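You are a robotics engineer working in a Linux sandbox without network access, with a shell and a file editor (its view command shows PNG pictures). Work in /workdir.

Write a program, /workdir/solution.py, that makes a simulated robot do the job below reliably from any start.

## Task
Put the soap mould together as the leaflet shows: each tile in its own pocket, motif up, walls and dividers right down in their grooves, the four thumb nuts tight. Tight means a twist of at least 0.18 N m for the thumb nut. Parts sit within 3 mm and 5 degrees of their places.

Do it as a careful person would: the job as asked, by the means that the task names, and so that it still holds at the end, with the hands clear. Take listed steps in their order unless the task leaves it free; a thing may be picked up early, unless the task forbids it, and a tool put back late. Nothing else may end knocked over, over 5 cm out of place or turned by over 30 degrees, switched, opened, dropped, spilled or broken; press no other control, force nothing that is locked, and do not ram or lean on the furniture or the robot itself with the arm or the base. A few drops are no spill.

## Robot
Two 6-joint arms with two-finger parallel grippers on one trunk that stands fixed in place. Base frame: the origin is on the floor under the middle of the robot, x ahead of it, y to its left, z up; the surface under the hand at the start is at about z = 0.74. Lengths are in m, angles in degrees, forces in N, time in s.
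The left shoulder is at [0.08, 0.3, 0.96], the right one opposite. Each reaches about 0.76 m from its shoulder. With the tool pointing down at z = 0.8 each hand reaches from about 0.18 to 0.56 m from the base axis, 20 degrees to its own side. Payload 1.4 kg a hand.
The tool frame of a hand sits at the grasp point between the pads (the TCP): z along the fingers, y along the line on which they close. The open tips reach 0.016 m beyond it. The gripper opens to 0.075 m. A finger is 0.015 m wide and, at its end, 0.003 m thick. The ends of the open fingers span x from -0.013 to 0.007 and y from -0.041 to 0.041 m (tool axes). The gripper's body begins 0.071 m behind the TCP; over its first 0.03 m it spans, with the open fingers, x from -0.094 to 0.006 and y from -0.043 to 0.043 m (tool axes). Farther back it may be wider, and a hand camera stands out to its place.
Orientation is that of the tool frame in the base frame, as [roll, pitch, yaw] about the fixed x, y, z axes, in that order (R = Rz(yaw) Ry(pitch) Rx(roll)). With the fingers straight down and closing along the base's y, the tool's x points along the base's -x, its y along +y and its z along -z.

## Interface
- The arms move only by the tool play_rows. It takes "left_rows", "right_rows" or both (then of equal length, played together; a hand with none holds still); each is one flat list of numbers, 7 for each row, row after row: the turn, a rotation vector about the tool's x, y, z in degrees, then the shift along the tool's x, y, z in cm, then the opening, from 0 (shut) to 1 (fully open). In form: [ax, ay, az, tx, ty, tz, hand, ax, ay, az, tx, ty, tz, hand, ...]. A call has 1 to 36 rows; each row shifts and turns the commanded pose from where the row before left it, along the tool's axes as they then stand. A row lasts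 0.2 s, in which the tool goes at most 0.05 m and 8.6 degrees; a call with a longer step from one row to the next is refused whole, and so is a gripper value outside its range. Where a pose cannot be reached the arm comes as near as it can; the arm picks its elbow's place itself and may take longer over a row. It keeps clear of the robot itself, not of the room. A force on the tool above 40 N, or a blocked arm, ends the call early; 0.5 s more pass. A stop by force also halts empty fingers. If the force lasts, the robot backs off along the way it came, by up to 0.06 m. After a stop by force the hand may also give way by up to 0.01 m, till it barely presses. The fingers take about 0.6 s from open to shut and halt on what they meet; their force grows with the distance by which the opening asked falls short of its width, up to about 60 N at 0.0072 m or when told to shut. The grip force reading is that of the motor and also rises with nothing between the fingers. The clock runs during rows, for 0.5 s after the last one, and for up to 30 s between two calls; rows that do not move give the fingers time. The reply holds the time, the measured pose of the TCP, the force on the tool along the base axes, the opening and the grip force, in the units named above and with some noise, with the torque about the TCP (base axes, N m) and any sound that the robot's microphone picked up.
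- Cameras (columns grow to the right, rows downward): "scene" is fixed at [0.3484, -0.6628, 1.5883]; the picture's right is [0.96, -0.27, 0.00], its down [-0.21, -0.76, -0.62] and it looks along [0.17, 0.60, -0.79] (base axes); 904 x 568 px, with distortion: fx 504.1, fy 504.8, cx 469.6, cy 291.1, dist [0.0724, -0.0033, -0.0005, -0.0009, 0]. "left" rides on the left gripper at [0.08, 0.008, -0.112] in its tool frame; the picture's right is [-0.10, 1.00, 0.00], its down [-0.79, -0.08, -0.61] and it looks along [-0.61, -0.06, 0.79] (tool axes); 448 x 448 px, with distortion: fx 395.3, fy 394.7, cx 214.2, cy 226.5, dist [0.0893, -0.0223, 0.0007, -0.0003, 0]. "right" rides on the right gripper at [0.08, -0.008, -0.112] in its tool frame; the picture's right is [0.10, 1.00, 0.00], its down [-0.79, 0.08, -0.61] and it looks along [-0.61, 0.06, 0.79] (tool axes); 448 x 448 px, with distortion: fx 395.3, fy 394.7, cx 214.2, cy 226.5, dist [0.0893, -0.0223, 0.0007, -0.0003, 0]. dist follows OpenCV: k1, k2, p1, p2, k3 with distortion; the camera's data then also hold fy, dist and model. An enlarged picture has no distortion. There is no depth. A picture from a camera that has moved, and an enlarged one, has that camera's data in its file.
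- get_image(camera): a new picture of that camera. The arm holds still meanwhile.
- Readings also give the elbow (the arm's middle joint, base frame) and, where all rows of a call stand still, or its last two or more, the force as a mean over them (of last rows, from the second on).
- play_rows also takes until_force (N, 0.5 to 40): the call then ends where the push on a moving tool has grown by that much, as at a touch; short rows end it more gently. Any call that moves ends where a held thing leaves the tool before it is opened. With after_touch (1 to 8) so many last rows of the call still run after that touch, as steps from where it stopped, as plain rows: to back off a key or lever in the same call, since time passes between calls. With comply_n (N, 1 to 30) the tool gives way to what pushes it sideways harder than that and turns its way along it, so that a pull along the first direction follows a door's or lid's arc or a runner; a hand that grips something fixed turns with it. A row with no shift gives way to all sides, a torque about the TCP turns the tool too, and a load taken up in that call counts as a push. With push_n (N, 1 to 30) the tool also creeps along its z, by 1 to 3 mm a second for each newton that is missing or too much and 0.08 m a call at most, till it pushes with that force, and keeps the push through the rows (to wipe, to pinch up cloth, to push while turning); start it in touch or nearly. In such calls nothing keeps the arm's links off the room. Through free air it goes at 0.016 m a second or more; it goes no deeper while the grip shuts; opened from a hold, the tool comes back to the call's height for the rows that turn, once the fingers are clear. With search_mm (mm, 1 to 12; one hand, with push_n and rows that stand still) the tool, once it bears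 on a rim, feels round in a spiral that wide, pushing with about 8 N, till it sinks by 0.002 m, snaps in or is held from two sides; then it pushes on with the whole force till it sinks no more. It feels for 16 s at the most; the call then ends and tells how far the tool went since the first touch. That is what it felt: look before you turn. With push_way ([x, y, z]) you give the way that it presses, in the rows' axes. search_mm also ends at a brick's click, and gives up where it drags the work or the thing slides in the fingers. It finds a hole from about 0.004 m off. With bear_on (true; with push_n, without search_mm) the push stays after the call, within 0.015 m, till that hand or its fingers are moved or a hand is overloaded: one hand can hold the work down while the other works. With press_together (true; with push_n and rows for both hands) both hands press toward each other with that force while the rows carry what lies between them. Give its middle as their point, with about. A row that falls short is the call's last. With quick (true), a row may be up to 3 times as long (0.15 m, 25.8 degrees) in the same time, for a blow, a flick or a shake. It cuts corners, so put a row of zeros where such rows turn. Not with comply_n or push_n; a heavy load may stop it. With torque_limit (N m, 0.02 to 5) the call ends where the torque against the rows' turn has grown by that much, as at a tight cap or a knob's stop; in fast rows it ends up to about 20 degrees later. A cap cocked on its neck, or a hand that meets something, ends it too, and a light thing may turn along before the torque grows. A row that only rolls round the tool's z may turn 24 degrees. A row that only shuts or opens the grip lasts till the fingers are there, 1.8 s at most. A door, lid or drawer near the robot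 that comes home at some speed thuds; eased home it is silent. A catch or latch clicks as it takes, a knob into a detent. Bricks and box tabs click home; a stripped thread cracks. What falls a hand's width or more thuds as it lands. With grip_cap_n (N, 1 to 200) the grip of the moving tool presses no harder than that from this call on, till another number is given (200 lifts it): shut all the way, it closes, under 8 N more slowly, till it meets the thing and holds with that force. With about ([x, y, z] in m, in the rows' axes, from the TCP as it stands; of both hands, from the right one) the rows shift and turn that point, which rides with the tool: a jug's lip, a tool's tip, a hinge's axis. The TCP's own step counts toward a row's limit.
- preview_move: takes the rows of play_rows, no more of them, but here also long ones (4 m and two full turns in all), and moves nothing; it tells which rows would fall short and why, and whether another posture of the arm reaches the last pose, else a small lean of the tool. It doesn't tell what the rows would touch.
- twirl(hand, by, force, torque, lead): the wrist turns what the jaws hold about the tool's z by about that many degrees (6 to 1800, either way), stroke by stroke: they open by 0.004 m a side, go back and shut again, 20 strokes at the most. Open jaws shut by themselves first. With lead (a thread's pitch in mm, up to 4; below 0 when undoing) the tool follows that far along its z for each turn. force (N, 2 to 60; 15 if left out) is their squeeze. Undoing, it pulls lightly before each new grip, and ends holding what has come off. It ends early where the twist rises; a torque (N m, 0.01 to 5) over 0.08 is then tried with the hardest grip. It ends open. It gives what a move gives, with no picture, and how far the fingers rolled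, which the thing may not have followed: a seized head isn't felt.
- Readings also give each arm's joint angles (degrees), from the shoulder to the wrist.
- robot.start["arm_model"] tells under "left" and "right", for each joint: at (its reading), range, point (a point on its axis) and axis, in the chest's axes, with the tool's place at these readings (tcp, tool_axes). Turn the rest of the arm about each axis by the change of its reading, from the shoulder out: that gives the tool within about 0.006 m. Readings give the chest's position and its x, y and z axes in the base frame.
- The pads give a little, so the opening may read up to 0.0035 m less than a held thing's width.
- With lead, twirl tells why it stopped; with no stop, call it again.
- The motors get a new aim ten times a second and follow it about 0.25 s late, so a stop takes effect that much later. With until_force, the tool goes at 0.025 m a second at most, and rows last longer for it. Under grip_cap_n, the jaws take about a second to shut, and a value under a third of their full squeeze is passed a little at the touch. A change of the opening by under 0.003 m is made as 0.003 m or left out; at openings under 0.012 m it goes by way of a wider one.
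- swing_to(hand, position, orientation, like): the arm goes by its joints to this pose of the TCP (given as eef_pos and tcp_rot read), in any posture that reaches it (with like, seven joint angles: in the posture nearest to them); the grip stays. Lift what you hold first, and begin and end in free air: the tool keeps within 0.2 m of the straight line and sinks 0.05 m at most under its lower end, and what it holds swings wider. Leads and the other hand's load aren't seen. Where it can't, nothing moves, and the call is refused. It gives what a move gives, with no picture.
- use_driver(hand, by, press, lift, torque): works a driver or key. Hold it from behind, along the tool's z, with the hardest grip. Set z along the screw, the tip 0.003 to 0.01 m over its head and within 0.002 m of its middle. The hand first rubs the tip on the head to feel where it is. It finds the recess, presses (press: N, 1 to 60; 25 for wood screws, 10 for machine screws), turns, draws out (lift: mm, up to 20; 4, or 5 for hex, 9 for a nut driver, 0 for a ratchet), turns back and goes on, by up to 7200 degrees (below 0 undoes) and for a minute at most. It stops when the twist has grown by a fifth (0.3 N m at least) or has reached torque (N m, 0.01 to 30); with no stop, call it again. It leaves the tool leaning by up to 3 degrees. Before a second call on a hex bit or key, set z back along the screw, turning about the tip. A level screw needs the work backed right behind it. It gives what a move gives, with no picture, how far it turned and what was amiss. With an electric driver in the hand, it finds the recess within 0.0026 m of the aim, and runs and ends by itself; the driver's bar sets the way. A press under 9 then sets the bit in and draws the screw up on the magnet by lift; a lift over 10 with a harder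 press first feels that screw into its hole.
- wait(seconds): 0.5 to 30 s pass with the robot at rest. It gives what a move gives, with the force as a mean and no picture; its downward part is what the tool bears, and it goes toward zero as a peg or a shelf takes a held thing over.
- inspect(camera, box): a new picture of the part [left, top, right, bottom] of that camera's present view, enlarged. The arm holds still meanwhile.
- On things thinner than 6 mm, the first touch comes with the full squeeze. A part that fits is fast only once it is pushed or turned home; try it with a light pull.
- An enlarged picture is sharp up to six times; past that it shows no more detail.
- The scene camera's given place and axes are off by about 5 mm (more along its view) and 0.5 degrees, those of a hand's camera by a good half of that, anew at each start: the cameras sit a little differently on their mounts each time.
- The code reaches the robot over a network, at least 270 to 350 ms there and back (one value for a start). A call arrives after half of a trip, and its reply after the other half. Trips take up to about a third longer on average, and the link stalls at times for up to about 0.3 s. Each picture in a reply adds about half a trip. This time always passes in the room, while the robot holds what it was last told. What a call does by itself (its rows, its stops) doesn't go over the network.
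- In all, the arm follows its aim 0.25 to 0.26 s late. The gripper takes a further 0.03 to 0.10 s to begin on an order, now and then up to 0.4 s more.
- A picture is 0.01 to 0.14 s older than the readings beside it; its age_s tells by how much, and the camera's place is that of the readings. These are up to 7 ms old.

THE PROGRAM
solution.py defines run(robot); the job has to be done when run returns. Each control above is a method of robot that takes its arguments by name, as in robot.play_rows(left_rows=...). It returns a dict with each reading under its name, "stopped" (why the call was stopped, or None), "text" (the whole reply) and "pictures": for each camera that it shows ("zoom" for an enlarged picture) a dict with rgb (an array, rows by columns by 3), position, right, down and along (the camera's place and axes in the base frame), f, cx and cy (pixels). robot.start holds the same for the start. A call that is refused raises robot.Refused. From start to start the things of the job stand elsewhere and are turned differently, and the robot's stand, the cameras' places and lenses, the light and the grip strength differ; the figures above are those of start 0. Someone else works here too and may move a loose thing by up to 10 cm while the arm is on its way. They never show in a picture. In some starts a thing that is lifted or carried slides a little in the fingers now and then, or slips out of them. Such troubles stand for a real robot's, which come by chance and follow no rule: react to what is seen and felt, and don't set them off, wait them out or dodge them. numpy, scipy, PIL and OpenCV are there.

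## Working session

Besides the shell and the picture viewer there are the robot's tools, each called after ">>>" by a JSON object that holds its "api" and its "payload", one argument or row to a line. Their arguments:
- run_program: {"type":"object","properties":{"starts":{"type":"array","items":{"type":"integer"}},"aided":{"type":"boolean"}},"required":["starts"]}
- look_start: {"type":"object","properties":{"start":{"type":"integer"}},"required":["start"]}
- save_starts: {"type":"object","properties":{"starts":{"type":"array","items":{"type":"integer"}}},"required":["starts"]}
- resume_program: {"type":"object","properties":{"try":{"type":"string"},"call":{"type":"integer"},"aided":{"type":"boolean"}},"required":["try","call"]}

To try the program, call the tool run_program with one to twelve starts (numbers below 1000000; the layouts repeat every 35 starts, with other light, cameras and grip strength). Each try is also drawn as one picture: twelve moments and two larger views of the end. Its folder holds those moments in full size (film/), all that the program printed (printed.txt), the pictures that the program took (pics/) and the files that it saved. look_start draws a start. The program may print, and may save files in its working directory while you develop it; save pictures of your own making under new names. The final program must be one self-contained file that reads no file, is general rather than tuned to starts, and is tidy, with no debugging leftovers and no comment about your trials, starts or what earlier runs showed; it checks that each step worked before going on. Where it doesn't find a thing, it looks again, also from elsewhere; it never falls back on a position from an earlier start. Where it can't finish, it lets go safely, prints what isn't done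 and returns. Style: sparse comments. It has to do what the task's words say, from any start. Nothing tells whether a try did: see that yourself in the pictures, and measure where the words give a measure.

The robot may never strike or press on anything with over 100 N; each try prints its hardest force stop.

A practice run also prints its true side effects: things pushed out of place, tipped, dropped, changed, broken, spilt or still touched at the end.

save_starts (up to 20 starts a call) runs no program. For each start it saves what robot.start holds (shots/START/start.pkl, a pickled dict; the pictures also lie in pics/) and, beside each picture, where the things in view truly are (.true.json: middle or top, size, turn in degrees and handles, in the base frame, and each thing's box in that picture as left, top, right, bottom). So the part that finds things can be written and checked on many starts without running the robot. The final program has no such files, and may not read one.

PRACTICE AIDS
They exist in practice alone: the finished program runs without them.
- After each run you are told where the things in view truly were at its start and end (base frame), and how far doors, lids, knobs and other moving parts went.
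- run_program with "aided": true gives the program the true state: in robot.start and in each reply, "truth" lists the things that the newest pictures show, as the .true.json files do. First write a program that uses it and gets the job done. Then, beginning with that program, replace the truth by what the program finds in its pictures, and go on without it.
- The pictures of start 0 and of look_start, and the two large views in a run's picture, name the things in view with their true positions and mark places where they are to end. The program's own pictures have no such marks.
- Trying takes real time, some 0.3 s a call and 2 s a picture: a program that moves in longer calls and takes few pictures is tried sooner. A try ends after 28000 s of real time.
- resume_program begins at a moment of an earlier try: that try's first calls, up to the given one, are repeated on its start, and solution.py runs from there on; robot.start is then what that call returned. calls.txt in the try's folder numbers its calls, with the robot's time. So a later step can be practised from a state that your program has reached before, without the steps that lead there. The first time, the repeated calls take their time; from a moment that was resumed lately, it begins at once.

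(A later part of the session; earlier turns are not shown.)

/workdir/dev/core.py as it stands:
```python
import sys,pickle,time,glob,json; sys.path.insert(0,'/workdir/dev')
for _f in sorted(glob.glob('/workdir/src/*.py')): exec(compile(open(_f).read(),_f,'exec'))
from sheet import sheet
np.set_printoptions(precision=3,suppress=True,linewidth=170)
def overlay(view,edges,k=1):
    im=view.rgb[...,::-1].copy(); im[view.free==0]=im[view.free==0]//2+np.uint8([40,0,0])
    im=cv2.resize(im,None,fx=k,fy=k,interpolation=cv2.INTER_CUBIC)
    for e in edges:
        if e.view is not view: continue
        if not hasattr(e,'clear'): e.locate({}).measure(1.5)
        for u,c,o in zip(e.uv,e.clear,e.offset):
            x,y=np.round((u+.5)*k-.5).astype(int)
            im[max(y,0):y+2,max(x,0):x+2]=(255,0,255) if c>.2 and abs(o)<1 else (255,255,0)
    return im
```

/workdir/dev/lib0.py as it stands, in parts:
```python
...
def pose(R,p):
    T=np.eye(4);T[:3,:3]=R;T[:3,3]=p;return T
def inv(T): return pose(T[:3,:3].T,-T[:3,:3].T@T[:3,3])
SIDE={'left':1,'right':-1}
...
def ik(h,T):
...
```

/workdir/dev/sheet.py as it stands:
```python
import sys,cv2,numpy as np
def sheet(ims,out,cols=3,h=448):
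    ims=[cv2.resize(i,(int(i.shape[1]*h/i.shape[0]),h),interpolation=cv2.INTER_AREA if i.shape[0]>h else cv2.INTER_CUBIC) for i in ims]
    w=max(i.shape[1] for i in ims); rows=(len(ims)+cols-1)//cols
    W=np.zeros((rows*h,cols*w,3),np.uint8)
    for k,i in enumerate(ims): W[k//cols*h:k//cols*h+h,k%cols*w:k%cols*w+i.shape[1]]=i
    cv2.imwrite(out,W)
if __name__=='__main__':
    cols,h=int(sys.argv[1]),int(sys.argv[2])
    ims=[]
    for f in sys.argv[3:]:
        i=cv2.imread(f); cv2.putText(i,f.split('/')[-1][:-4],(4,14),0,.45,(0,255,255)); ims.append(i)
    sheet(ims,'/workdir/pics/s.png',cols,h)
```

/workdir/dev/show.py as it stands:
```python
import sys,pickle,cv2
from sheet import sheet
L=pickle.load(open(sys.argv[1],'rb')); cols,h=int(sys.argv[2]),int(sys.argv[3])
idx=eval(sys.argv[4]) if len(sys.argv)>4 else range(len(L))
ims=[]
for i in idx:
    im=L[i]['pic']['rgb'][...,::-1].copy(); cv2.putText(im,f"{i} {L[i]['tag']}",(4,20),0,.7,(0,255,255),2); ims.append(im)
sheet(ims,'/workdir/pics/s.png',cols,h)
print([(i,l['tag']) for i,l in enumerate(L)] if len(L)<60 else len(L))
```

```bash
cd /workdir && cat > dev/k1.py <<'EOF'
exec(open('/workdir/dev/lib0.py').read())
import matplotlib if False else None
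EOF
cat > dev/k1.py <<'EOF'
exec(open('/workdir/dev/lib0.py').read())
np.set_printoptions(precision=2,suppress=True,linewidth=170)
import sys
for s in (0,11):
    L=pickle.load(open(f'/workdir/runs/011_start{s}/log.pkl','rb'))
    prev=None
    for i,l in enumerate(L):
        qc=np.degrees(ik('right',l['cmd'])); qg=np.degrees(ik('right',l['got']))
        if s==0 and (i<5 or i%2==0 or l['tag']!='ramp') or s==11 and i>50:
            print(i,l['tag'],'dcmd',qc-prev if prev is not None else '', 'err',qg-qc,'mm',(l['got'][:3,3]-l['cmd'][:3,3])*1000)
        prev=qc
EOF
python3 dev/k1.py
```

```text
0 go dcmd  err [ 0.02 -0.51  0.62 -0.21  0.1   0.32] mm [-0.9 -0.6  1.3]
1 still dcmd [0. 0. 0. 0. 0. 0.] err [ 0.02 -0.65  0.86 -0.4   0.1   0.32] mm [-0.9 -0.6  1.3]
2 still dcmd [0. 0. 0. 0. 0. 0.] err [ 0.01 -0.63  0.81 -0.38  0.1   0.31] mm [-0.8 -0.6  1.3]
3 still dcmd [0. 0. 0. 0. 0. 0.] err [ 0.01 -0.63  0.83 -0.41  0.1   0.31] mm [-0.8 -0.6  1.2]
4 ramp dcmd [0.05 0.05 0.05 0.1  0.1  0.1 ] err [ 0.02 -0.66  1.05 -0.79 -0.    0.27] mm [-0.45  0.11  0.36]
6 ramp dcmd [0.05 0.05 0.05 0.1  0.1  0.1 ] err [ 0.12 -0.14  0.07 -0.13  0.01  0.07] mm [-0.24  1.03  0.68]
8 ramp dcmd [0.05 0.05 0.05 0.1  0.1  0.1 ] err [ 0.   -0.18  0.36 -0.28 -0.18 -0.15] mm [-0.34  0.26 -0.22]
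10 ramp dcmd [0.05 0.05 0.05 0.1  0.1  0.1 ] err [ 0.03  0.11 -0.05  0.13 -0.37 -0.32] mm [-1.04  0.5  -0.52]
12 ramp dcmd [0.05 0.05 0.05 0.1  0.1  0.1 ] err [ 0.01  0.    0.14 -0.15 -0.18 -0.24] mm [-0.24  0.33 -0.64]
14 ramp dcmd [-0.05 -0.05 -0.05 -0.1  -0.1  -0.1 ] err [ 0.04 -0.19  0.12 -0.25 -0.18 -0.21] mm [0.16 1.03 0.66]
16 ramp dcmd [-0.05 -0.05 -0.05 -0.1  -0.1  -0.1 ] err [ 0.06  0.16 -0.02  0.05  0.02  0.01] mm [-0.54  0.1  -1.02]
18 ramp dcmd [-0.05 -0.05 -0.05 -0.1  -0.1  -0.1 ] err [ 0.06  0.33 -0.79  0.46  0.21  0.11] mm [0.86 0.56 0.88]
20 ramp dcmd [-0.05 -0.05 -0.05 -0.1  -0.1  -0.1 ] err [ 0.04  0.09 -0.01  0.01  0.21  0.29] mm [-0.04 -0.17 -0.62]
22 ramp dcmd [-0.05 -0.05 -0.05 -0.1  -0.1  -0.1 ] err [ 0.08  0.01  0.21 -0.02  0.31  0.23] mm [-0.55 -0.59 -0.84]
24 ramp dcmd [-0.05 -0.05 -0.05 -0.1  -0.1  -0.1 ] err [ 0.02  0.25 -0.36  0.41  0.1   0.07] mm [-0.35 -0.41 -0.17]
26 ramp dcmd [-0.05 -0.05 -0.05 -0.1  -0.1  -0.1 ] err [ 0.01  0.12  0.2  -0.12  0.19  0.26] mm [-0.26 -0.52 -1.71]
28 ramp dcmd [-0.05 -0.05 -0.05 -0.1  -0.1  -0.1 ] err [ 0.07  0.3  -0.21  0.22  0.28  0.22] mm [-0.27 -0.34 -1.26]
30 ramp dcmd [0.05 0.05 0.05 0.1  0.1  0.1 ] err [ 0.04  0.24 -0.29  0.16  0.27  0.19] mm [ 0.43 -0.14 -0.56]
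32 ramp dcmd [0.05 0.05 0.05 0.1  0.1  0.1 ] err [-0.02  0.01 -0.08 -0.03  0.18  0.03] mm [ 0.74 -0.22  0.19]
34 ramp dcmd [0.05 0.05 0.05 0.1  0.1  0.1 ] err [-0.09 -0.1   0.27 -0.27 -0.01 -0.14] mm [ 0.55 -0.51 -0.47]
36 ramp dcmd [0.05 0.05 0.05 0.1  0.1  0.1 ] err [-0.04 -0.11  0.5  -0.19 -0.09 -0.39] mm [-0.75 -0.99 -1.14]
38 rand dcmd [ 0.01 -0.01  0.03  0.01 -0.03  0.02] err [-0.14 -0.09 -0.02 -0.02 -0.17 -0.25] mm [ 0.71 -0.39  0.69]
39 rand dcmd [ 0.26  0.19 -0.14 -0.25 -0.12  0.01] err [-0.16 -0.05 -0.07  0.09 -0.04 -0.22] mm [ 0.79 -0.99  0.65]
40 rand dcmd [-1.86 -0.18 -1.   -0.59 -0.44 -0.25] err [-0.08  0.39 -0.59  0.54  0.06 -0.04] mm [ 0.23 -0.83 -0.27]
41 rand dcmd [ 0.02  0.05 -0.01  0.07 -0.03  0.02] err [-0.05  0.22 -0.13  0.24  0.09 -0.11] mm [-0.15 -1.04 -0.96]
42 rand dcmd [ 0.18  0.02 -0.15 -0.18 -0.09  0.04] err [-0.06  0.31 -0.5   0.53  0.18 -0.08] mm [ 0.18 -1.12 -0.06]
43 rand dcmd [-0.81 -0.17 -0.13  0.43  0.17  0.28] err [-0.    0.29 -0.2   0.21  0.01 -0.32] mm [-0.17 -0.48 -1.25]
44 rand dcmd [-0.03 -0.01  0.04  0.07 -0.06  0.08] err [ 0.02  0.33 -0.31  0.18  0.07 -0.4 ] mm [ 0.3  -0.19 -1.1 ]
45 rand dcmd [ 0.27  0.16  0.05 -0.06  0.29  0.39] err [-0.09  0.29 -0.61  0.37 -0.21 -0.34] mm [0.74 0.09 0.39]
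46 rand dcmd [ 1.44  1.05  0.29 -0.97 -0.    0.53] err [-0.04 -0.15 -0.25  0.36 -0.09 -0.28] mm [-0.03 -0.37  2.24]
47 rand dcmd [-0.06  0.02  0.02  0.03 -0.06 -0.03] err [-0.05 -0.16 -0.07  0.23 -0.03 -0.22] mm [-0.03 -0.62  1.64]
48 rand dcmd [-0.09 -0.23  0.35 -0.1   0.07 -0.05] err [-0.03  0.05  0.09  0.13 -0.09 -0.13] mm [-0.81 -0.66 -0.62]
49 rand dcmd [ 1.27  1.06  0.51 -1.76  0.04  0.55] err [-0.13 -0.67  0.76 -0.41 -0.13 -0.31] mm [ 0.16 -1.02  1.87]
50 rand dcmd [ 0.05 -0.03  0.09 -0.07 -0.03  0.05] err [-0.18 -0.67  0.69 -0.34 -0.1  -0.35] mm [ 0.44 -1.37  2.12]
51 rand dcmd [ 0.01  0.4   0.04 -0.13 -0.08 -0.22] err [-0.07 -0.55  0.73 -0.4   0.08 -0.12] mm [ 0.08 -1.06  1.11]
52 rand dcmd [-1.02  0.5   0.46  1.04 -0.6   1.35] err [ 0.05 -0.03 -0.25  0.23  0.15 -0.37] mm [ 0.38 -0.15  1.25]
53 rand dcmd [-0.01  0.08 -0.02 -0.04  0.01  0.05] err [-0.02  0.1  -0.43  0.36  0.14 -0.41] mm [ 0.73 -0.54  1.07]
54 rand dcmd [ 0.03 -0.12 -0.27 -0.28  0.1   0.2 ] err [-0.1   0.17 -0.19  0.22 -0.05 -0.55] mm [ 0.35 -1.03 -0.4 ]
55 rand dcmd [-0.13 -0.86  0.7  -1.02 -0.57  0.5 ] err [ 0.05  0.44 -0.14  0.37  0.23 -0.23] mm [-1.03 -1.41 -2.44]
56 rand dcmd [-0.11  0.02 -0.03  0.01 -0.    0.01] err [ 0.08  0.48 -0.35  0.44  0.24 -0.23] mm [-0.72 -0.9  -1.91]
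57 rand dcmd [ 0.14 -0.15  0.28  0.15  0.17  0.23] err [-0.05  0.34 -0.31  0.26  0.07 -0.44] mm [ 0.33 -0.89 -1.18]
58 rand dcmd [ 0.63  0.68  0.06 -1.14 -0.11 -0.62] err [-0.09 -0.   -0.13  0.22  0.    0.15] mm [ 0.14 -0.67  0.65]
59 rand dcmd [-0.07  0.01 -0.03 -0.05 -0.05  0.01] err [-0.04 -0.07 -0.06  0.08  0.06  0.23] mm [ 0.24 -0.17  0.77]
60 rand dcmd [ 0.07  0.26 -0.    0.21  0.28  0.23] err [-0.04 -0.29  0.12 -0.14 -0.03 -0.04] mm [0.65 0.14 1.59]
61 rand dcmd [-1.89  0.98  0.27  0.34  0.3   0.31] err [-0.06  0.1  -0.29  0.09 -0.29 -0.35] mm [0.55 0.55 0.41]
62 dither dcmd [ 0.1  -0.11 -0.57 -0.03 -0.24  0.32] err [-0.11 -0.25  0.28 -0.23 -0.12 -0.03] mm [ 0.46 -0.31  0.71]
63 dither dcmd [-0.09  0.03 -0.25 -0.15 -0.   -0.45] err [ 0.04 -0.06  0.3  -0.05 -0.02 -0.02] mm [-1.05 -0.37 -0.69]
64 dither dcmd [ 0.09 -0.03 -0.36 -0.72  0.15 -0.09] err [ 0.02 -0.04  0.23 -0.08  0.07 -0.17] mm [-0.4  -0.56 -0.58]
65 dither dcmd [-0.16 -0.07  0.54 -0.01  0.03 -0.45] err [-0.16 -0.05 -0.18  0.08 -0.06 -0.06] mm [ 1.15 -0.54  1.11]
66 dither dcmd [0.49 0.28 0.32 0.01 0.27 0.11] err [ 0.03  0.14 -0.18  0.19  0.13 -0.09] mm [-0.07 -0.34 -0.29]
67 dither dcmd [ 0.18 -0.05 -0.44  0.31 -0.58 -0.07] err [-0.1  -0.07 -0.02  0.3  -0.08 -0.16] mm [-0.38 -1.17  0.8 ]
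68 dither dcmd [-0.06 -0.31  0.18 -0.06 -0.13  0.16] err [-0.02  0.1  -0.31  0.2  -0.04 -0.19] mm [0.41 0.09 0.49]
69 dither dcmd [-0.14  0.42  0.11 -0.14 -0.58 -0.39] err [ 0.04  0.02  0.12 -0.13  0.03 -0.08] mm [-0.14  0.1  -0.69]
70 dither dcmd [ 0.33 -0.02 -0.08  0.49 -0.38 -0.18] err [ 0.01 -0.18  0.58 -0.29  0.01  0.09] mm [-0.98 -0.55 -0.94]
71 dither dcmd [-0.14  0.18 -0.2  -0.18 -0.48  0.22] err [-0.02 -0.1   0.44 -0.25  0.09 -0.01] mm [-0.37 -0.85 -1.09]
72 dither dcmd [ 0.24 -0.14  0.05 -0.39 -0.14  0.41] err [ 0.13 -0.3   0.34  0.02  0.15 -0.03] mm [-1.19 -0.22  1.  ]
73 dither dcmd [ 0.04  0.69 -0.24  0.17 -0.06  0.17] err [ 0.06 -0.36  0.55 -0.16  0.09 -0.33] mm [-0.88 -0.76  0.52]
74 dither dcmd [-0.   -0.17 -0.26  0.92 -0.02 -0.6 ] err [ 0.09 -0.29  0.87 -0.33  0.1  -0.2 ] mm [-1.82 -1.12 -1.28]
75 dither dcmd [-0.19  0.2  -0.15  0.41  0.3  -0.05] err [-0.   -0.22  0.3   0.04  0.19 -0.24] mm [-0.39 -1.27  0.59]
51 rand dcmd [ 0.01  0.4   0.04 -0.13 -0.08 -0.22] err [-0.08  0.27 -0.74  0.54 -0.02  0.07] mm [ 0.78 -0.06  1.11]
52 rand dcmd [-1.02  0.5   0.46  1.04 -0.6   1.35] err [ 0.14 -0.05 -0.18  0.08  0.15 -0.28] mm [0.18 0.65 1.05]
53 rand dcmd [-0.01  0.08 -0.02 -0.04  0.01  0.05] err [ 0.1  -0.16  0.11  0.09  0.14 -0.39] mm [-0.47 -0.34  0.87]
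54 rand dcmd [ 0.03 -0.12 -0.27 -0.28  0.1   0.2 ] err [ 0.1   0.02  0.22 -0.05  0.05 -0.46] mm [-0.85 -0.33 -1.  ]
55 rand dcmd [-0.13 -0.86  0.7  -1.02 -0.57  0.5 ] err [ 0.15  0.55 -0.52  0.63  0.33 -0.23] mm [-1.03 -0.81 -1.74]
56 rand dcmd [-0.11  0.02 -0.03  0.01 -0.    0.01] err [ 0.21  0.48 -0.67  0.56  0.35 -0.2 ] mm [-0.42  0.2  -0.71]
57 rand dcmd [ 0.14 -0.15  0.28  0.15  0.17  0.23] err [ 0.1  -0.17  0.64 -0.38  0.18 -0.4 ] mm [-0.77 -0.69 -1.38]
58 rand dcmd [ 0.63  0.68  0.06 -1.14 -0.11 -0.62] err [-0.06 -0.15  0.12  0.12  0.    0.09] mm [-0.36 -0.77  0.75]
59 rand dcmd [-0.07  0.01 -0.03 -0.05 -0.05  0.01] err [-0.04  0.1  -0.4   0.46  0.05  0.12] mm [ 0.04 -0.47  1.07]
60 rand dcmd [ 0.07  0.26 -0.    0.21  0.28  0.23] err [ 0.05 -0.26  0.16 -0.1   0.07 -0.04] mm [0.05 0.24 1.29]
61 rand dcmd [-1.89  0.98  0.27  0.34  0.3   0.31] err [-0.06 -0.29  0.18 -0.09 -0.29 -0.36] mm [0.05 0.15 1.41]
62 dither dcmd [ 0.1  -0.11 -0.57 -0.03 -0.24  0.32] err [ 0.01 -0.29  0.63 -0.34 -0.03 -0.31] mm [-0.74 -0.61 -0.39]
63 dither dcmd [-0.09  0.03 -0.25 -0.15 -0.   -0.45] err [ 0.03 -0.03  0.14 -0.02 -0.11 -0.14] mm [-0.65  0.03 -0.29]
64 dither dcmd [ 0.09 -0.03 -0.36 -0.72  0.15 -0.09] err [-0.04  0.01  0.06  0.13 -0.13 -0.02] mm [-0.7  -0.46 -0.18]
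65 dither dcmd [-0.16 -0.07  0.54 -0.01  0.03 -0.45] err [ 0.13 -0.14  0.81 -0.41  0.03 -0.07] mm [-1.95 -0.34 -2.19]
66 dither dcmd [0.49 0.28 0.32 0.01 0.27 0.11] err [ 0.06 -0.1   0.08 -0.04 -0.06  0.14] mm [-0.47  0.56  0.41]
67 dither dcmd [ 0.18 -0.05 -0.44  0.31 -0.58 -0.07] err [ 0.19  0.06 -0.19  0.14  0.02 -0.07] mm [-0.68  1.13  0.3 ]
68 dither dcmd [-0.06 -0.31  0.18 -0.06 -0.13  0.16] err [-0.03 -0.08  0.12  0.04 -0.14 -0.  ] mm [-0.59 -0.21  0.19]
69 dither dcmd [-0.14  0.42  0.11 -0.14 -0.58 -0.39] err [ 0.14 -0.19  0.03  0.07  0.14  0.01] mm [-0.44  0.5   1.31]
70 dither dcmd [ 0.33 -0.02 -0.08  0.49 -0.38 -0.18] err [ 0.04 -0.27  0.65 -0.18 -0.1   0.11] mm [-1.78 -0.55 -0.44]
71 dither dcmd [-0.14  0.18 -0.2  -0.18 -0.48  0.22] err [ 0.13 -0.27  0.82 -0.35 -0.01  0.05] mm [-2.07 -0.25 -1.19]
72 dither dcmd [ 0.24 -0.14  0.05 -0.39 -0.14  0.41] err [ 0.08 -0.38  1.   -0.37  0.04  0.03] mm [-2.19 -1.02 -1.1 ]
73 dither dcmd [ 0.04  0.69 -0.24  0.17 -0.06  0.17] err [-0.02 -0.44  0.72 -0.28 -0.02  0.  ] mm [-0.98 -0.86  0.42]
74 dither dcmd [-0.   -0.17 -0.26  0.92 -0.02 -0.6 ] err [-0.02 -0.37  0.69 -0.29 -0.1   0.1 ] mm [-1.12 -0.62  0.02]
75 dither dcmd [-0.19  0.2  -0.15  0.41  0.3  -0.05] err [ 0.07 -0.6   1.25 -0.56  0.08  0.03] mm [-1.99 -1.17 -0.51]
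```

```bash
cd /workdir
cd dev && python3 show.py ../runs/008_start0/log.pkl 4 420 "[0,1,3,4,6,7,9,10]"
```

```text
[(0, 'hand'), (1, 'hand'), (2, 'hand'), (3, 'hand'), (4, 'hand'), (5, 'hand'), (6, 'hand'), (7, 'hand'), (8, 'hand'), (9, 'hand'), (10, 'hand'), (11, 'hand'), (12, 'hand'), (13, 'hand'), (14, 'hand')]
```

View /workdir/pics/s.png

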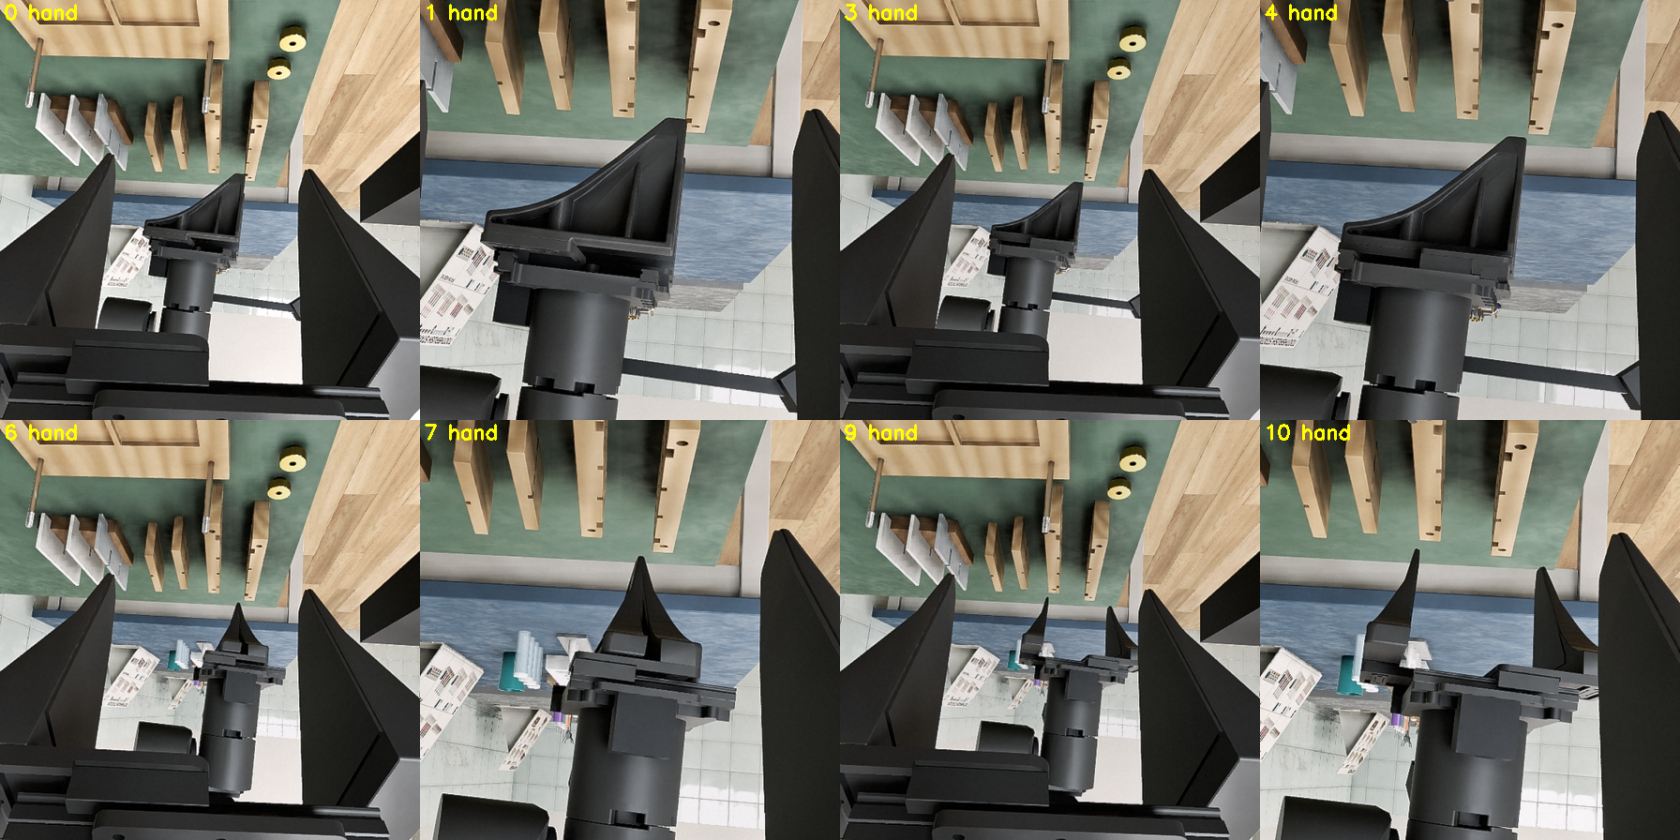

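```bash
cd /workdir/dev && python3 - <<'EOF'
import pickle,cv2,numpy as np
from sheet import sheet
ims=[]
for s in (0,11):
    L=pickle.load(open(f'../runs/007_start{s}/log.pkl','rb'))
    F=[l for l in L if l['tag'] in('fingers','tips')]
    print([(l['cam'],l['tag'],l['st'][l['cam']+'_opening']) for l in F])
    for i in ((0,4,7,8) if s==0 else (0,7,12,15)):
        im=F[i]['pic']['rgb'][...,::-1]
        ims.append((255*(im/255.)**.6).astype(np.uint8))
sheet(ims,'../pics/s.png',4,448)
l=F[0]; print({k:v for k,v in l['pic'].items() if k!='rgb'}); print(l['st'])
EOF
```

```text
[('left', 'fingers', 0.0751), ('left', 'tips', 0.0751), ('left', 'fingers', 0.0499), ('left', 'tips', 0.0499), ('left', 'fingers', 0.0249), ('left', 'tips', 0.0249), ('left', 'fingers', 0.0), ('left', 'tips', 0.0), ('right', 'fingers', 0.0751), ('right', 'tips', 0.0751), ('right', 'fingers', 0.0499), ('right', 'tips', 0.0499), ('right', 'fingers', 0.0249), ('right', 'tips', 0.0249), ('right', 'fingers', 0.0), ('right', 'tips', 0.0)]
[('left', 'fingers', 0.075), ('left', 'tips', 0.075), ('left', 'fingers', 0.0501), ('left', 'tips', 0.0501), ('left', 'fingers', 0.0249), ('left', 'tips', 0.0249), ('left', 'fingers', 0.0), ('left', 'tips', 0.0), ('right', 'fingers', 0.075), ('right', 'tips', 0.075), ('right', 'fingers', 0.0501), ('right', 'tips', 0.0501), ('right', 'fingers', 0.0249), ('right', 'tips', 0.0249), ('right', 'fingers', 0.0), ('right', 'tips', 0.0)]
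{'position': array([0.3164, 0.0521, 0.9972]), 'right': array([0.504 , 0.8633, 0.0267]), 'down': array([ 0.5589, -0.3496,  0.7519]), 'along': array([ 0.6584, -0.3641, -0.6587]), 'f': 404.7, 'cx': 214.5, 'cy': 226.5, 'age_s': 0.043}
{'stopped': None, 't': 82.7, 'left_eef_pos': [0.4045, 0.0026, 0.9029], 'left_tcp_rot': [179.6, 11.1, 155.1], 'left_ft_force': [-0.7, 1.2, -0.3], 'left_mean force': [-0.99, 1.0, 0.12], 'left_moment': [-0.02, -0.02, 0.07], 'left_opening': 0.075, 'left_finger_force': 0.1, 'left_joint angles': [40.6, 43.1, 0.0, 61.9, 64.4, 93.4, 15.4], 'left_elbow': [0.2119, 0.1701, 1.1531], 'right_eef_pos': [0.2588, -0.5005, 0.9801], 'right_tcp_rot': [-179.7, 0.1, 140.3], 'right_ft_force': [0.6, 0.5, 0.5], 'right_mean force': [-0.14, 0.18, 0.08], 'right_moment': [0.0, -0.01, 0.01], 'right_opening': 0.075, 'right_finger_force': 0.1, 'right_joint angles': [-44.4, 11.7, 0.0, 91.7, 76.5, 90.3, -4.7], 'right_elbow': [0.1121, -0.351, 1.219], "left joints allow a turn about the tool's z of": [140.0, -100.0], 'chest position': [-0.0, 0.0001, 0.9597], 'chest axes': [[1.0, 0.0, 0.0], [0.0, 1.0, 0.0], [0.0, 0.0, 1.0]], 'truth': [{'name': 'mould base', 'centre': [0.481, -0.047, 0.786], 'size': [0.26, 0.2, 0.091], 'yaw': -87.0, 'tilt': 0, 'foot_top_z': [0.74, 0.831]}, {'name': 'pink motif tile', 'centre': [0.557, -0.346, 0.747], 'size': [0.05, 0.07, 0.014], 'yaw': -104.0, 'tilt': 0, 'foot_top_z': [0.74, 0.754]}, {'name': 'yellow motif tile', 'centre': [0.343, -0.429, 0.747], 'size': [0.05, 0.07, 0.014], 'yaw': 25.0, 'tilt': 0, 'foot_top_z': [0.74, 0.754]}, {'name': 'teal motif tile', 'centre': [0.459, -0.271, 0.747], 'size': [0.05, 0.07, 0.014], 'yaw': -116.0, 'tilt': 0, 'foot_top_z': [0.74, 0.754]}, {'name': 'purple motif tile', 'centre': [0.36, -0.237, 0.747], 'size': [0.05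, 0.07, 0.014], 'yaw': -81.0, 'tilt': 0, 'foot_top_z': [0.74, 0.754]}, {'name': 'orange motif tile', 'centre': [0.531, -0.445, 0.747], 'size': [0.05, 0.07, 0.014], 'yaw': -179.0, 'tilt': 0, 'foot_top_z': [0.74, 0.754]}, {'name': 'blue motif tile', 'centre': [0.342, -0.315, 0.747], 'size': [0.05, 0.07, 0.014], 'yaw': -97.0, 'tilt': 0, 'foot_top_z': [0.74, 0.754]}, {'name': 'long wall', 'centre': [0.317, 0.304, 0.765], 'size': [0.244, 0.018, 0.05], 'yaw': -88.0, 'tilt': 0, 'foot_top_z': [0.74, 0.79]}, {'name': 'end wall', 'centre': [0.441, 0.307, 0.765], 'size': [0.157, 0.012, 0.05], 'yaw': 89.0, 'tilt': 0, 'foot_top_z': [0.74, 0.79]}, {'name': 'cross divider', 'centre': [0.615, 0.222, 0.771], 'size': [0.155, 0.005, 0.05], 'yaw': -64.0, 'tilt': 0, 'foot_top_z': [0.746, 0.796]}, {'name': 'clamp bar', 'centre': [0.68, -0.391, 0.745], 'size': [0.196, 0.034, 0.01], 'yaw': 108.0, 'tilt': 0, 'foot_top_z': [0.74, 0.75]}, {'name': 'long wall', 'centre': [0.393, 0.258, 0.765], 'size': [0.244, 0.018, 0.05], 'yaw': 93.0, 'tilt': 0, 'foot_top_z': [0.74, 0.79]}, {'name': 'end wall', 'centre': [0.494, 0.236, 0.765], 'size': [0.157, 0.012, 0.05], 'yaw': -104.0, 'tilt': 0, 'foot_top_z': [0.74, 0.79]}, {'name': 'cross divider', 'centre': [0.65, 0.239, 0.771], 'size': [0.155, 0.005, 0.05], 'yaw': -64.0, 'tilt': 0, 'foot_top_z': [0.746, 0.796]}, {'name': 'clamp bar', 'centre': [0.686, -0.042, 0.745], 'size': [0.196, 0.034, 0.01], 'yaw': -79.0, 'tilt': 0, 'foot_top_z': [0.74, 0.75]}, {'name': 'long divider', 'centre': [0.579, 0.204, 0.771], 'size': [0.172, 0.005, 0.05], 'yaw': -64.0, 'tilt': 0, 'foot_top_z': [0.746, 0.796]}]}
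```

View /workdir/pics/s.png

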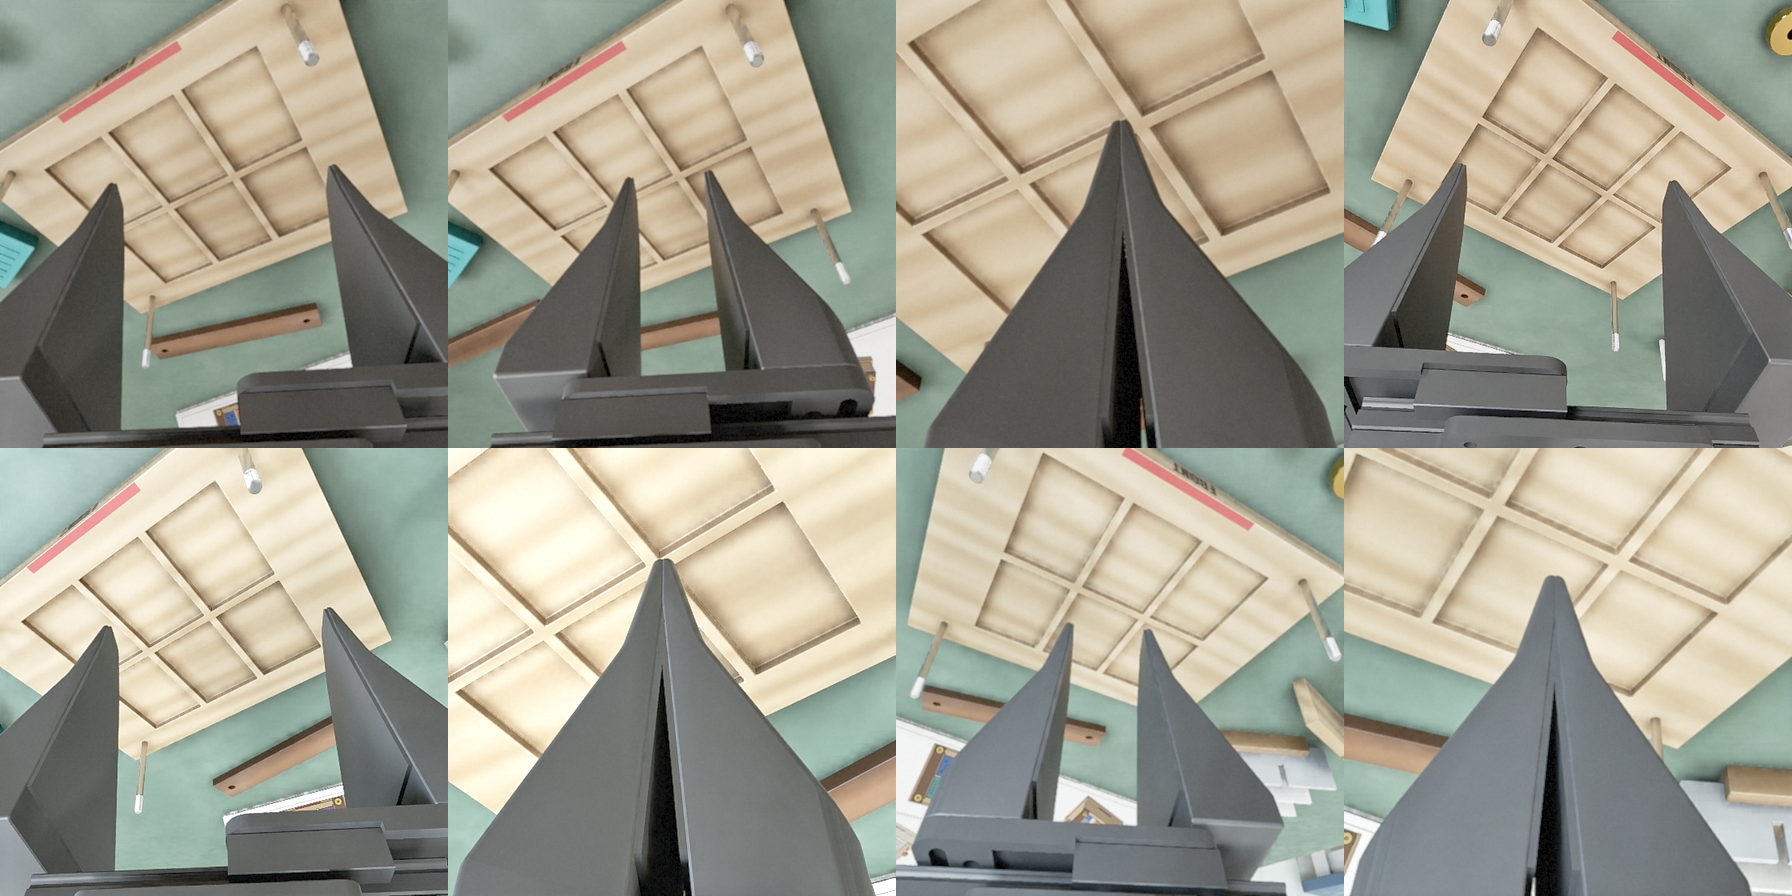

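```bash
cd /workdir/dev && cat c1.py c2.py c4.py; python3 - <<'EOF'
import pickle,numpy as np
np.set_printoptions(precision=4,suppress=True,linewidth=170)
exec(open('lib0.py').read())
for s in (0,1,11,20):
    S=pickle.load(open(f'../shots/{s}/start.pkl','rb'))
    for h in SIDE:
        p=S['pictures'][h]; T=pose(Rot.from_euler('xyz',S[h+'_tcp_rot'],degrees=True).as_matrix(),S[h+'_eef_pos'])
        C=pose(np.array([p['right'],p['down'],p['along']]).T,p['position']); M=inv(T)@C
        print(s,h,M[:3,3],M[:3,0],M[:3,2],p['f'],p.get('dist'))
print(S.keys()); print(S['arm_model']['left'])
EOF
```

```text
from core import *
from lib0 import fk,Rot
def toolT(st,h): return pose(Rot.from_euler('xyz',st[h+'_tcp_rot'],degrees=True).as_matrix(),st[h+'_eef_pos'])
def camT(p): return pose(np.array([p['right'],p['down'],p['along']]).T,p['position'])
ims=[];data={}
for run,B in (('007_start0',flat(.473,.01,.74,-91*DEG)),('007_start11',flat(.481,-.047,.74,-87*DEG))):
    L=pickle.load(open(f'../runs/{run}/log.pkl','rb')); base=Thing('base',B)
    for i,l in enumerate(L):
        if l['tag']!='base': continue
        h=l['cam']; T=toolT(l['st'],h); hand=Node(T); cam=Node(inverse(T)@camT(l['pic']),hand)
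        t0=time.time(); v=View(l['pic'],cam); v.mask_gripper(.075)
        best=None
        for k in range(2):
            f=Fit([v],[base],{cam:spread(6,3)}).search(count=12000).search(count=300).refine() if k==0 else None
            break
        s=f.support(); print('%.2f'%s[0],end=' ')
        data.setdefault((run,h),[]).append(dict(q=np.radians(np.array(l['st'][h+'_joint angles'])[[0,1,3,4,5,6]]),T=T,mount=f.start[cam],cam=cam.world,cov=f.error(cam),s=s,B=B))
        if i%11==3: ims.append(overlay(v,f.edges))
    print(time.time()-t0)
pickle.dump(data,open('cal.pkl','wb'))
sheet(ims[:8],'/workdir/pics/s.png',4,400)
from core import *
from lib0 import fk,chain,ik
from scipy.optimize import least_squares
data=pickle.load(open('cal.pkl','rb'))
def frames(h,q,geo=None):
    P,A,T0=chain(h); M=np.eye(4); out=[]
    for i in range(6):
        if geo is not None: M=M@pose(None,P[i])@from_twist(geo[i])@pose(None,-P[i])
        M=M@about(P[i],A[i]*q[i]); out.append((apply(M,P[i]),M[:3,:3]@A[i]))
    return out,M@T0
def torque(h,q):
    F,T=frames(h,q); pts=[None,(F[1][0]+F[2][0])/2,(F[2][0]+F[3][0])/2,F[4][0],F[4][0],apply(T,[-.044,0,-.09])]
    m=[0,1.4,1.0,.45,.4,.7]
    return np.array([sum(np.cross(pts[j]-F[i][0],[0,0,-9.81*m[j]])@F[i][1] for j in range(max(i,1),6)) for i in range(6)])
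for (run,h),D in data.items():
    for k,d in enumerate(D):
        d['q']=ik(h,d['T']); d['tau']=torque(h,d['q']); d['dir']=np.sign(d['q']-D[k-1]['q'])*(k>0)
    D=[d for d in D if d['s'][0]>.7]
    print('==',run,h,len(D),'meas sd',np.mean([np.sqrt(np.diag(d['cov'])) for d in D],0)*[1e3,1e3,1e3,57,57,57])
    for name,use in (('off','o'),('+comp','oc'),('+back','ocb'),('+scale','ocs'),('+geo','ocg'),('+sin','ocn'),('all','ocbg')):
        def unpack(x): return x[:6]*3*DEG,x[6:12]*spread(2,.3),x[12:15]*[.002,.002,.01],x[15:21]*.005*('c' in use),x[21:27]*.005*('b' in use),x[27:33]*.02*('s' in use),x[33:69].reshape(6,6)*spread(1,.5)*('g' in use),x[69:81]*.02*('n' in use)
        def errs(x):
            o,m,b,c,bl,s,g,n=unpack(x);out=[]
            for d in D:
                q=d['q']; T=frames(h,q+o+c*d['tau']+bl*d['dir']+s*q+n[:6]*np.sin(q)+n[6:]*np.cos(q),g if 'g' in use else None)[1]
                C=d['B']@flat(b[0],b[1],0,b[2])@inverse(d['B'])@d['cam']
                out.append(to_twist(inverse(T)@C@inverse(d['mount']@from_twist(m))))
            return np.array(out)
        idx=np.r_[0:15,(15+np.arange(6))[:6*('c' in use)],(21+np.arange(6))[:6*('b' in use)],(27+np.arange(6))[:6*('s' in use)],(33+np.arange(36))[:36*('g' in use)],(69+np.arange(12))[:12*('n' in use)]].astype(int)
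        def full(y): x=np.zeros(81);x[idx]=y;return x
        o=least_squares(lambda y:np.r_[(errs(full(y))/spread(.5,.15)).ravel(),y],np.zeros(len(idx)),max_nfev=5)
        x=full(o.x);u=unpack(x)
        print(name,'rms',errs(x).std(0)*[1e3,1e3,1e3,57,57,57],end=' ')
        if name in('off','+comp'): print('off',(u[0]/DEG).round(2),'mount',(u[1]*[1e3,1e3,1e3,57,57,57]).round(1),end=' ')
        if name=='+comp': print('c',(u[3]/DEG).round(2),end='')
        if name=='+back': print('b',(u[4]/DEG).round(2),end='')
        print()
exec(open('c2.py').read().split('for (run,h),D')[0])
sd=spread(.5,.12)
for (run,h),D in data.items():
    for k,d in enumerate(D):
        d['q']=ik(h,d['T']); d['tau']=torque(h,d['q']); d['dir']=np.sign(d['q']-D[k-1]['q'])*(k>0)
    D=[d for d in D if d['s'][0]>.7]
    print('==',run,h)
    P,A,T0=chain(h)
    for use in ('w','wj','wq','wp'):
        def errs(x,ret=False):
            o,m,b,w=x[:6]*3*DEG,x[6:12]*spread(3,.3),x[12:15]*[.002,.002,.01],x[15:18]*.01;out=[]
            for d in D:
                q=d['q']; T=shift(*w)@frames(h,q+o)[1]
                if 'j' in use: T=frames(h,q+o+x[18:24]*.02*np.sin(q)+x[24:30]*.02*np.cos(q)+x[30:36]*.003*d['tau'])[1]; T=shift(*w)@T
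                if 'q' in use: T[:3,3]+=x[18:27].reshape(3,3)@(d['T'][:3,3]-[.4,0,.95])*.02
                if 'p' in use:
                    F=frames(h,q)[0]; e=np.cross(F[1][1],UP); u=unit(F[4][0]-F[3][0])
                    T[:3,3]+=np.array([e,F[1][1],u,np.cross(u,F[1][1]),unit(F[2][0]-F[1][0]),unit(F[3][0]-F[2][0]),d['T'][:3,2],np.cross(d['T'][:3,2],F[4][1]),F[4][1]]).T@x[18:27]*.01
                C=d['B']@flat(b[0],b[1],0,b[2])@inverse(d['B'])@d['cam']
                e=to_twist(inverse(T)@C@inverse(d['mount']@from_twist(m)))
                out.append(np.r_[T[:3,:3]@e[:3],T[:3,:3]@e[3:]])
            return np.array(out)
        o=least_squares(lambda y:np.r_[(errs(y)/sd).ravel(),y],np.zeros(36),max_nfev=5);x=o.x
        print(use,'rms',(errs(x).std(0)*[1e3,1e3,1e3,57,57,57]).round(2),'off',(x[:6]*3).round(1),'mount',(x[6:9]*3).round(1),'w',(x[15:18]*10).round(1),(x[18:27]*10).round(1) if 'p' in use else '')
        if use=='w' and run.endswith('11') and h=='left':
            for d,e in zip(D,errs(x)): print('   ',(d['q']/DEG).round(0),(e*[1e3,1e3,1e3,57,57,57]).round(1),((d['cam']@inverse(d['mount'])-d['T'])[:3,3]*1e3).round(0))
0 left [ 0.0805  0.008  -0.112 ] [-0.0989  0.9951 -0.001 ] [-0.6102 -0.0599  0.7899] 395.3 [ 0.0893 -0.0223  0.0007 -0.0003  0.    ]
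0 right [ 0.0801 -0.0068 -0.1128] [0.0968 0.9953 0.001 ] [-0.6102  0.0586  0.7901] 395.3 [ 0.0893 -0.0223  0.0007 -0.0003  0.    ]
1 left [ 0.0805  0.0078 -0.1119] [-0.0969  0.9953  0.0011] [-0.6083 -0.06    0.7914] 395.3 [ 0.0893 -0.0223  0.0007 -0.0003  0.    ]
1 right [ 0.0807 -0.0074 -0.1125] [0.097  0.9953 0.0006] [-0.6092  0.0588  0.7908] 395.3 [ 0.0893 -0.0223  0.0007 -0.0003  0.    ]
11 left [ 0.0802  0.0086 -0.1119] [-0.0973  0.9953 -0.0015] [-0.6093 -0.0584  0.7909] 395.3 [ 0.0893 -0.0223  0.0007 -0.0003  0.    ]
11 right [ 0.0796 -0.0073 -0.1128] [ 0.0987  0.9951 -0.0003] [-0.6093  0.0607  0.7907] 395.3 [ 0.0893 -0.0223  0.0007 -0.0003  0.    ]
20 left [ 0.0794  0.0082 -0.1117] [-0.0974  0.9953  0.0009] [-0.6079 -0.0602  0.7917] 395.3 [ 0.0893 -0.0223  0.0007 -0.0003  0.    ]
20 right [ 0.0796 -0.0081 -0.1126] [0.0978 0.9952 0.0006] [-0.6081  0.0592  0.7917] 395.3 [ 0.0893 -0.0223  0.0007 -0.0003  0.    ]
dict_keys(['stopped', 'text', 't', 'left_eef_pos', 'left_tcp_rot', 'left_ft_force', 'left_moment', 'left_opening', 'left_finger_force', 'left_joint angles', 'left_elbow', 'right_eef_pos', 'right_tcp_rot', 'right_ft_force', 'right_moment', 'right_opening', 'right_finger_force', 'right_joint angles', 'right_elbow', 'chest position', 'chest axes', 'pictures', 'arm_model'])
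{'at': [6.43, 0.83, 0.0, 96.94, 82.1, 90.29, 6.24], 'range': [[-148.0, 173.0], [-88.0, 118.0], [0.0, 0.0], [2.0, 175.0], [-88.0, 88.0], [2.0, 178.0], [-118.0, 118.0]], 'point': [[0.06, 0.3, -0.0409], [0.0799, 0.2977, 0.0], [0.0799, 0.2977, 0.0], [0.0837, 0.2973, 0.264], [0.3329, 0.2692, 0.2903], [0.3724, 0.2648, 0.2164], [0.3332, 0.2694, 0.181]], 'axis': [[0.0, 0.0, -1.0], [0.1119, 0.9937, 0.0], [0.0, 0.0, 0.0], [0.1119, 0.9937, 0.0], [0.1119, 0.9937, 0.0], [0.9937, -0.1119, 0.0024], [-0.0029, -0.0047, 1.0]], 'slides': [False, False, False, False, False, False, False], 'tcp': [0.2896, 0.2702, 0.0499], 'tool_axes': [[-1.0, 0.0033, -0.0029], [0.0033, 1.0, 0.0047], [0.0029, 0.0047, -1.0]]}
```

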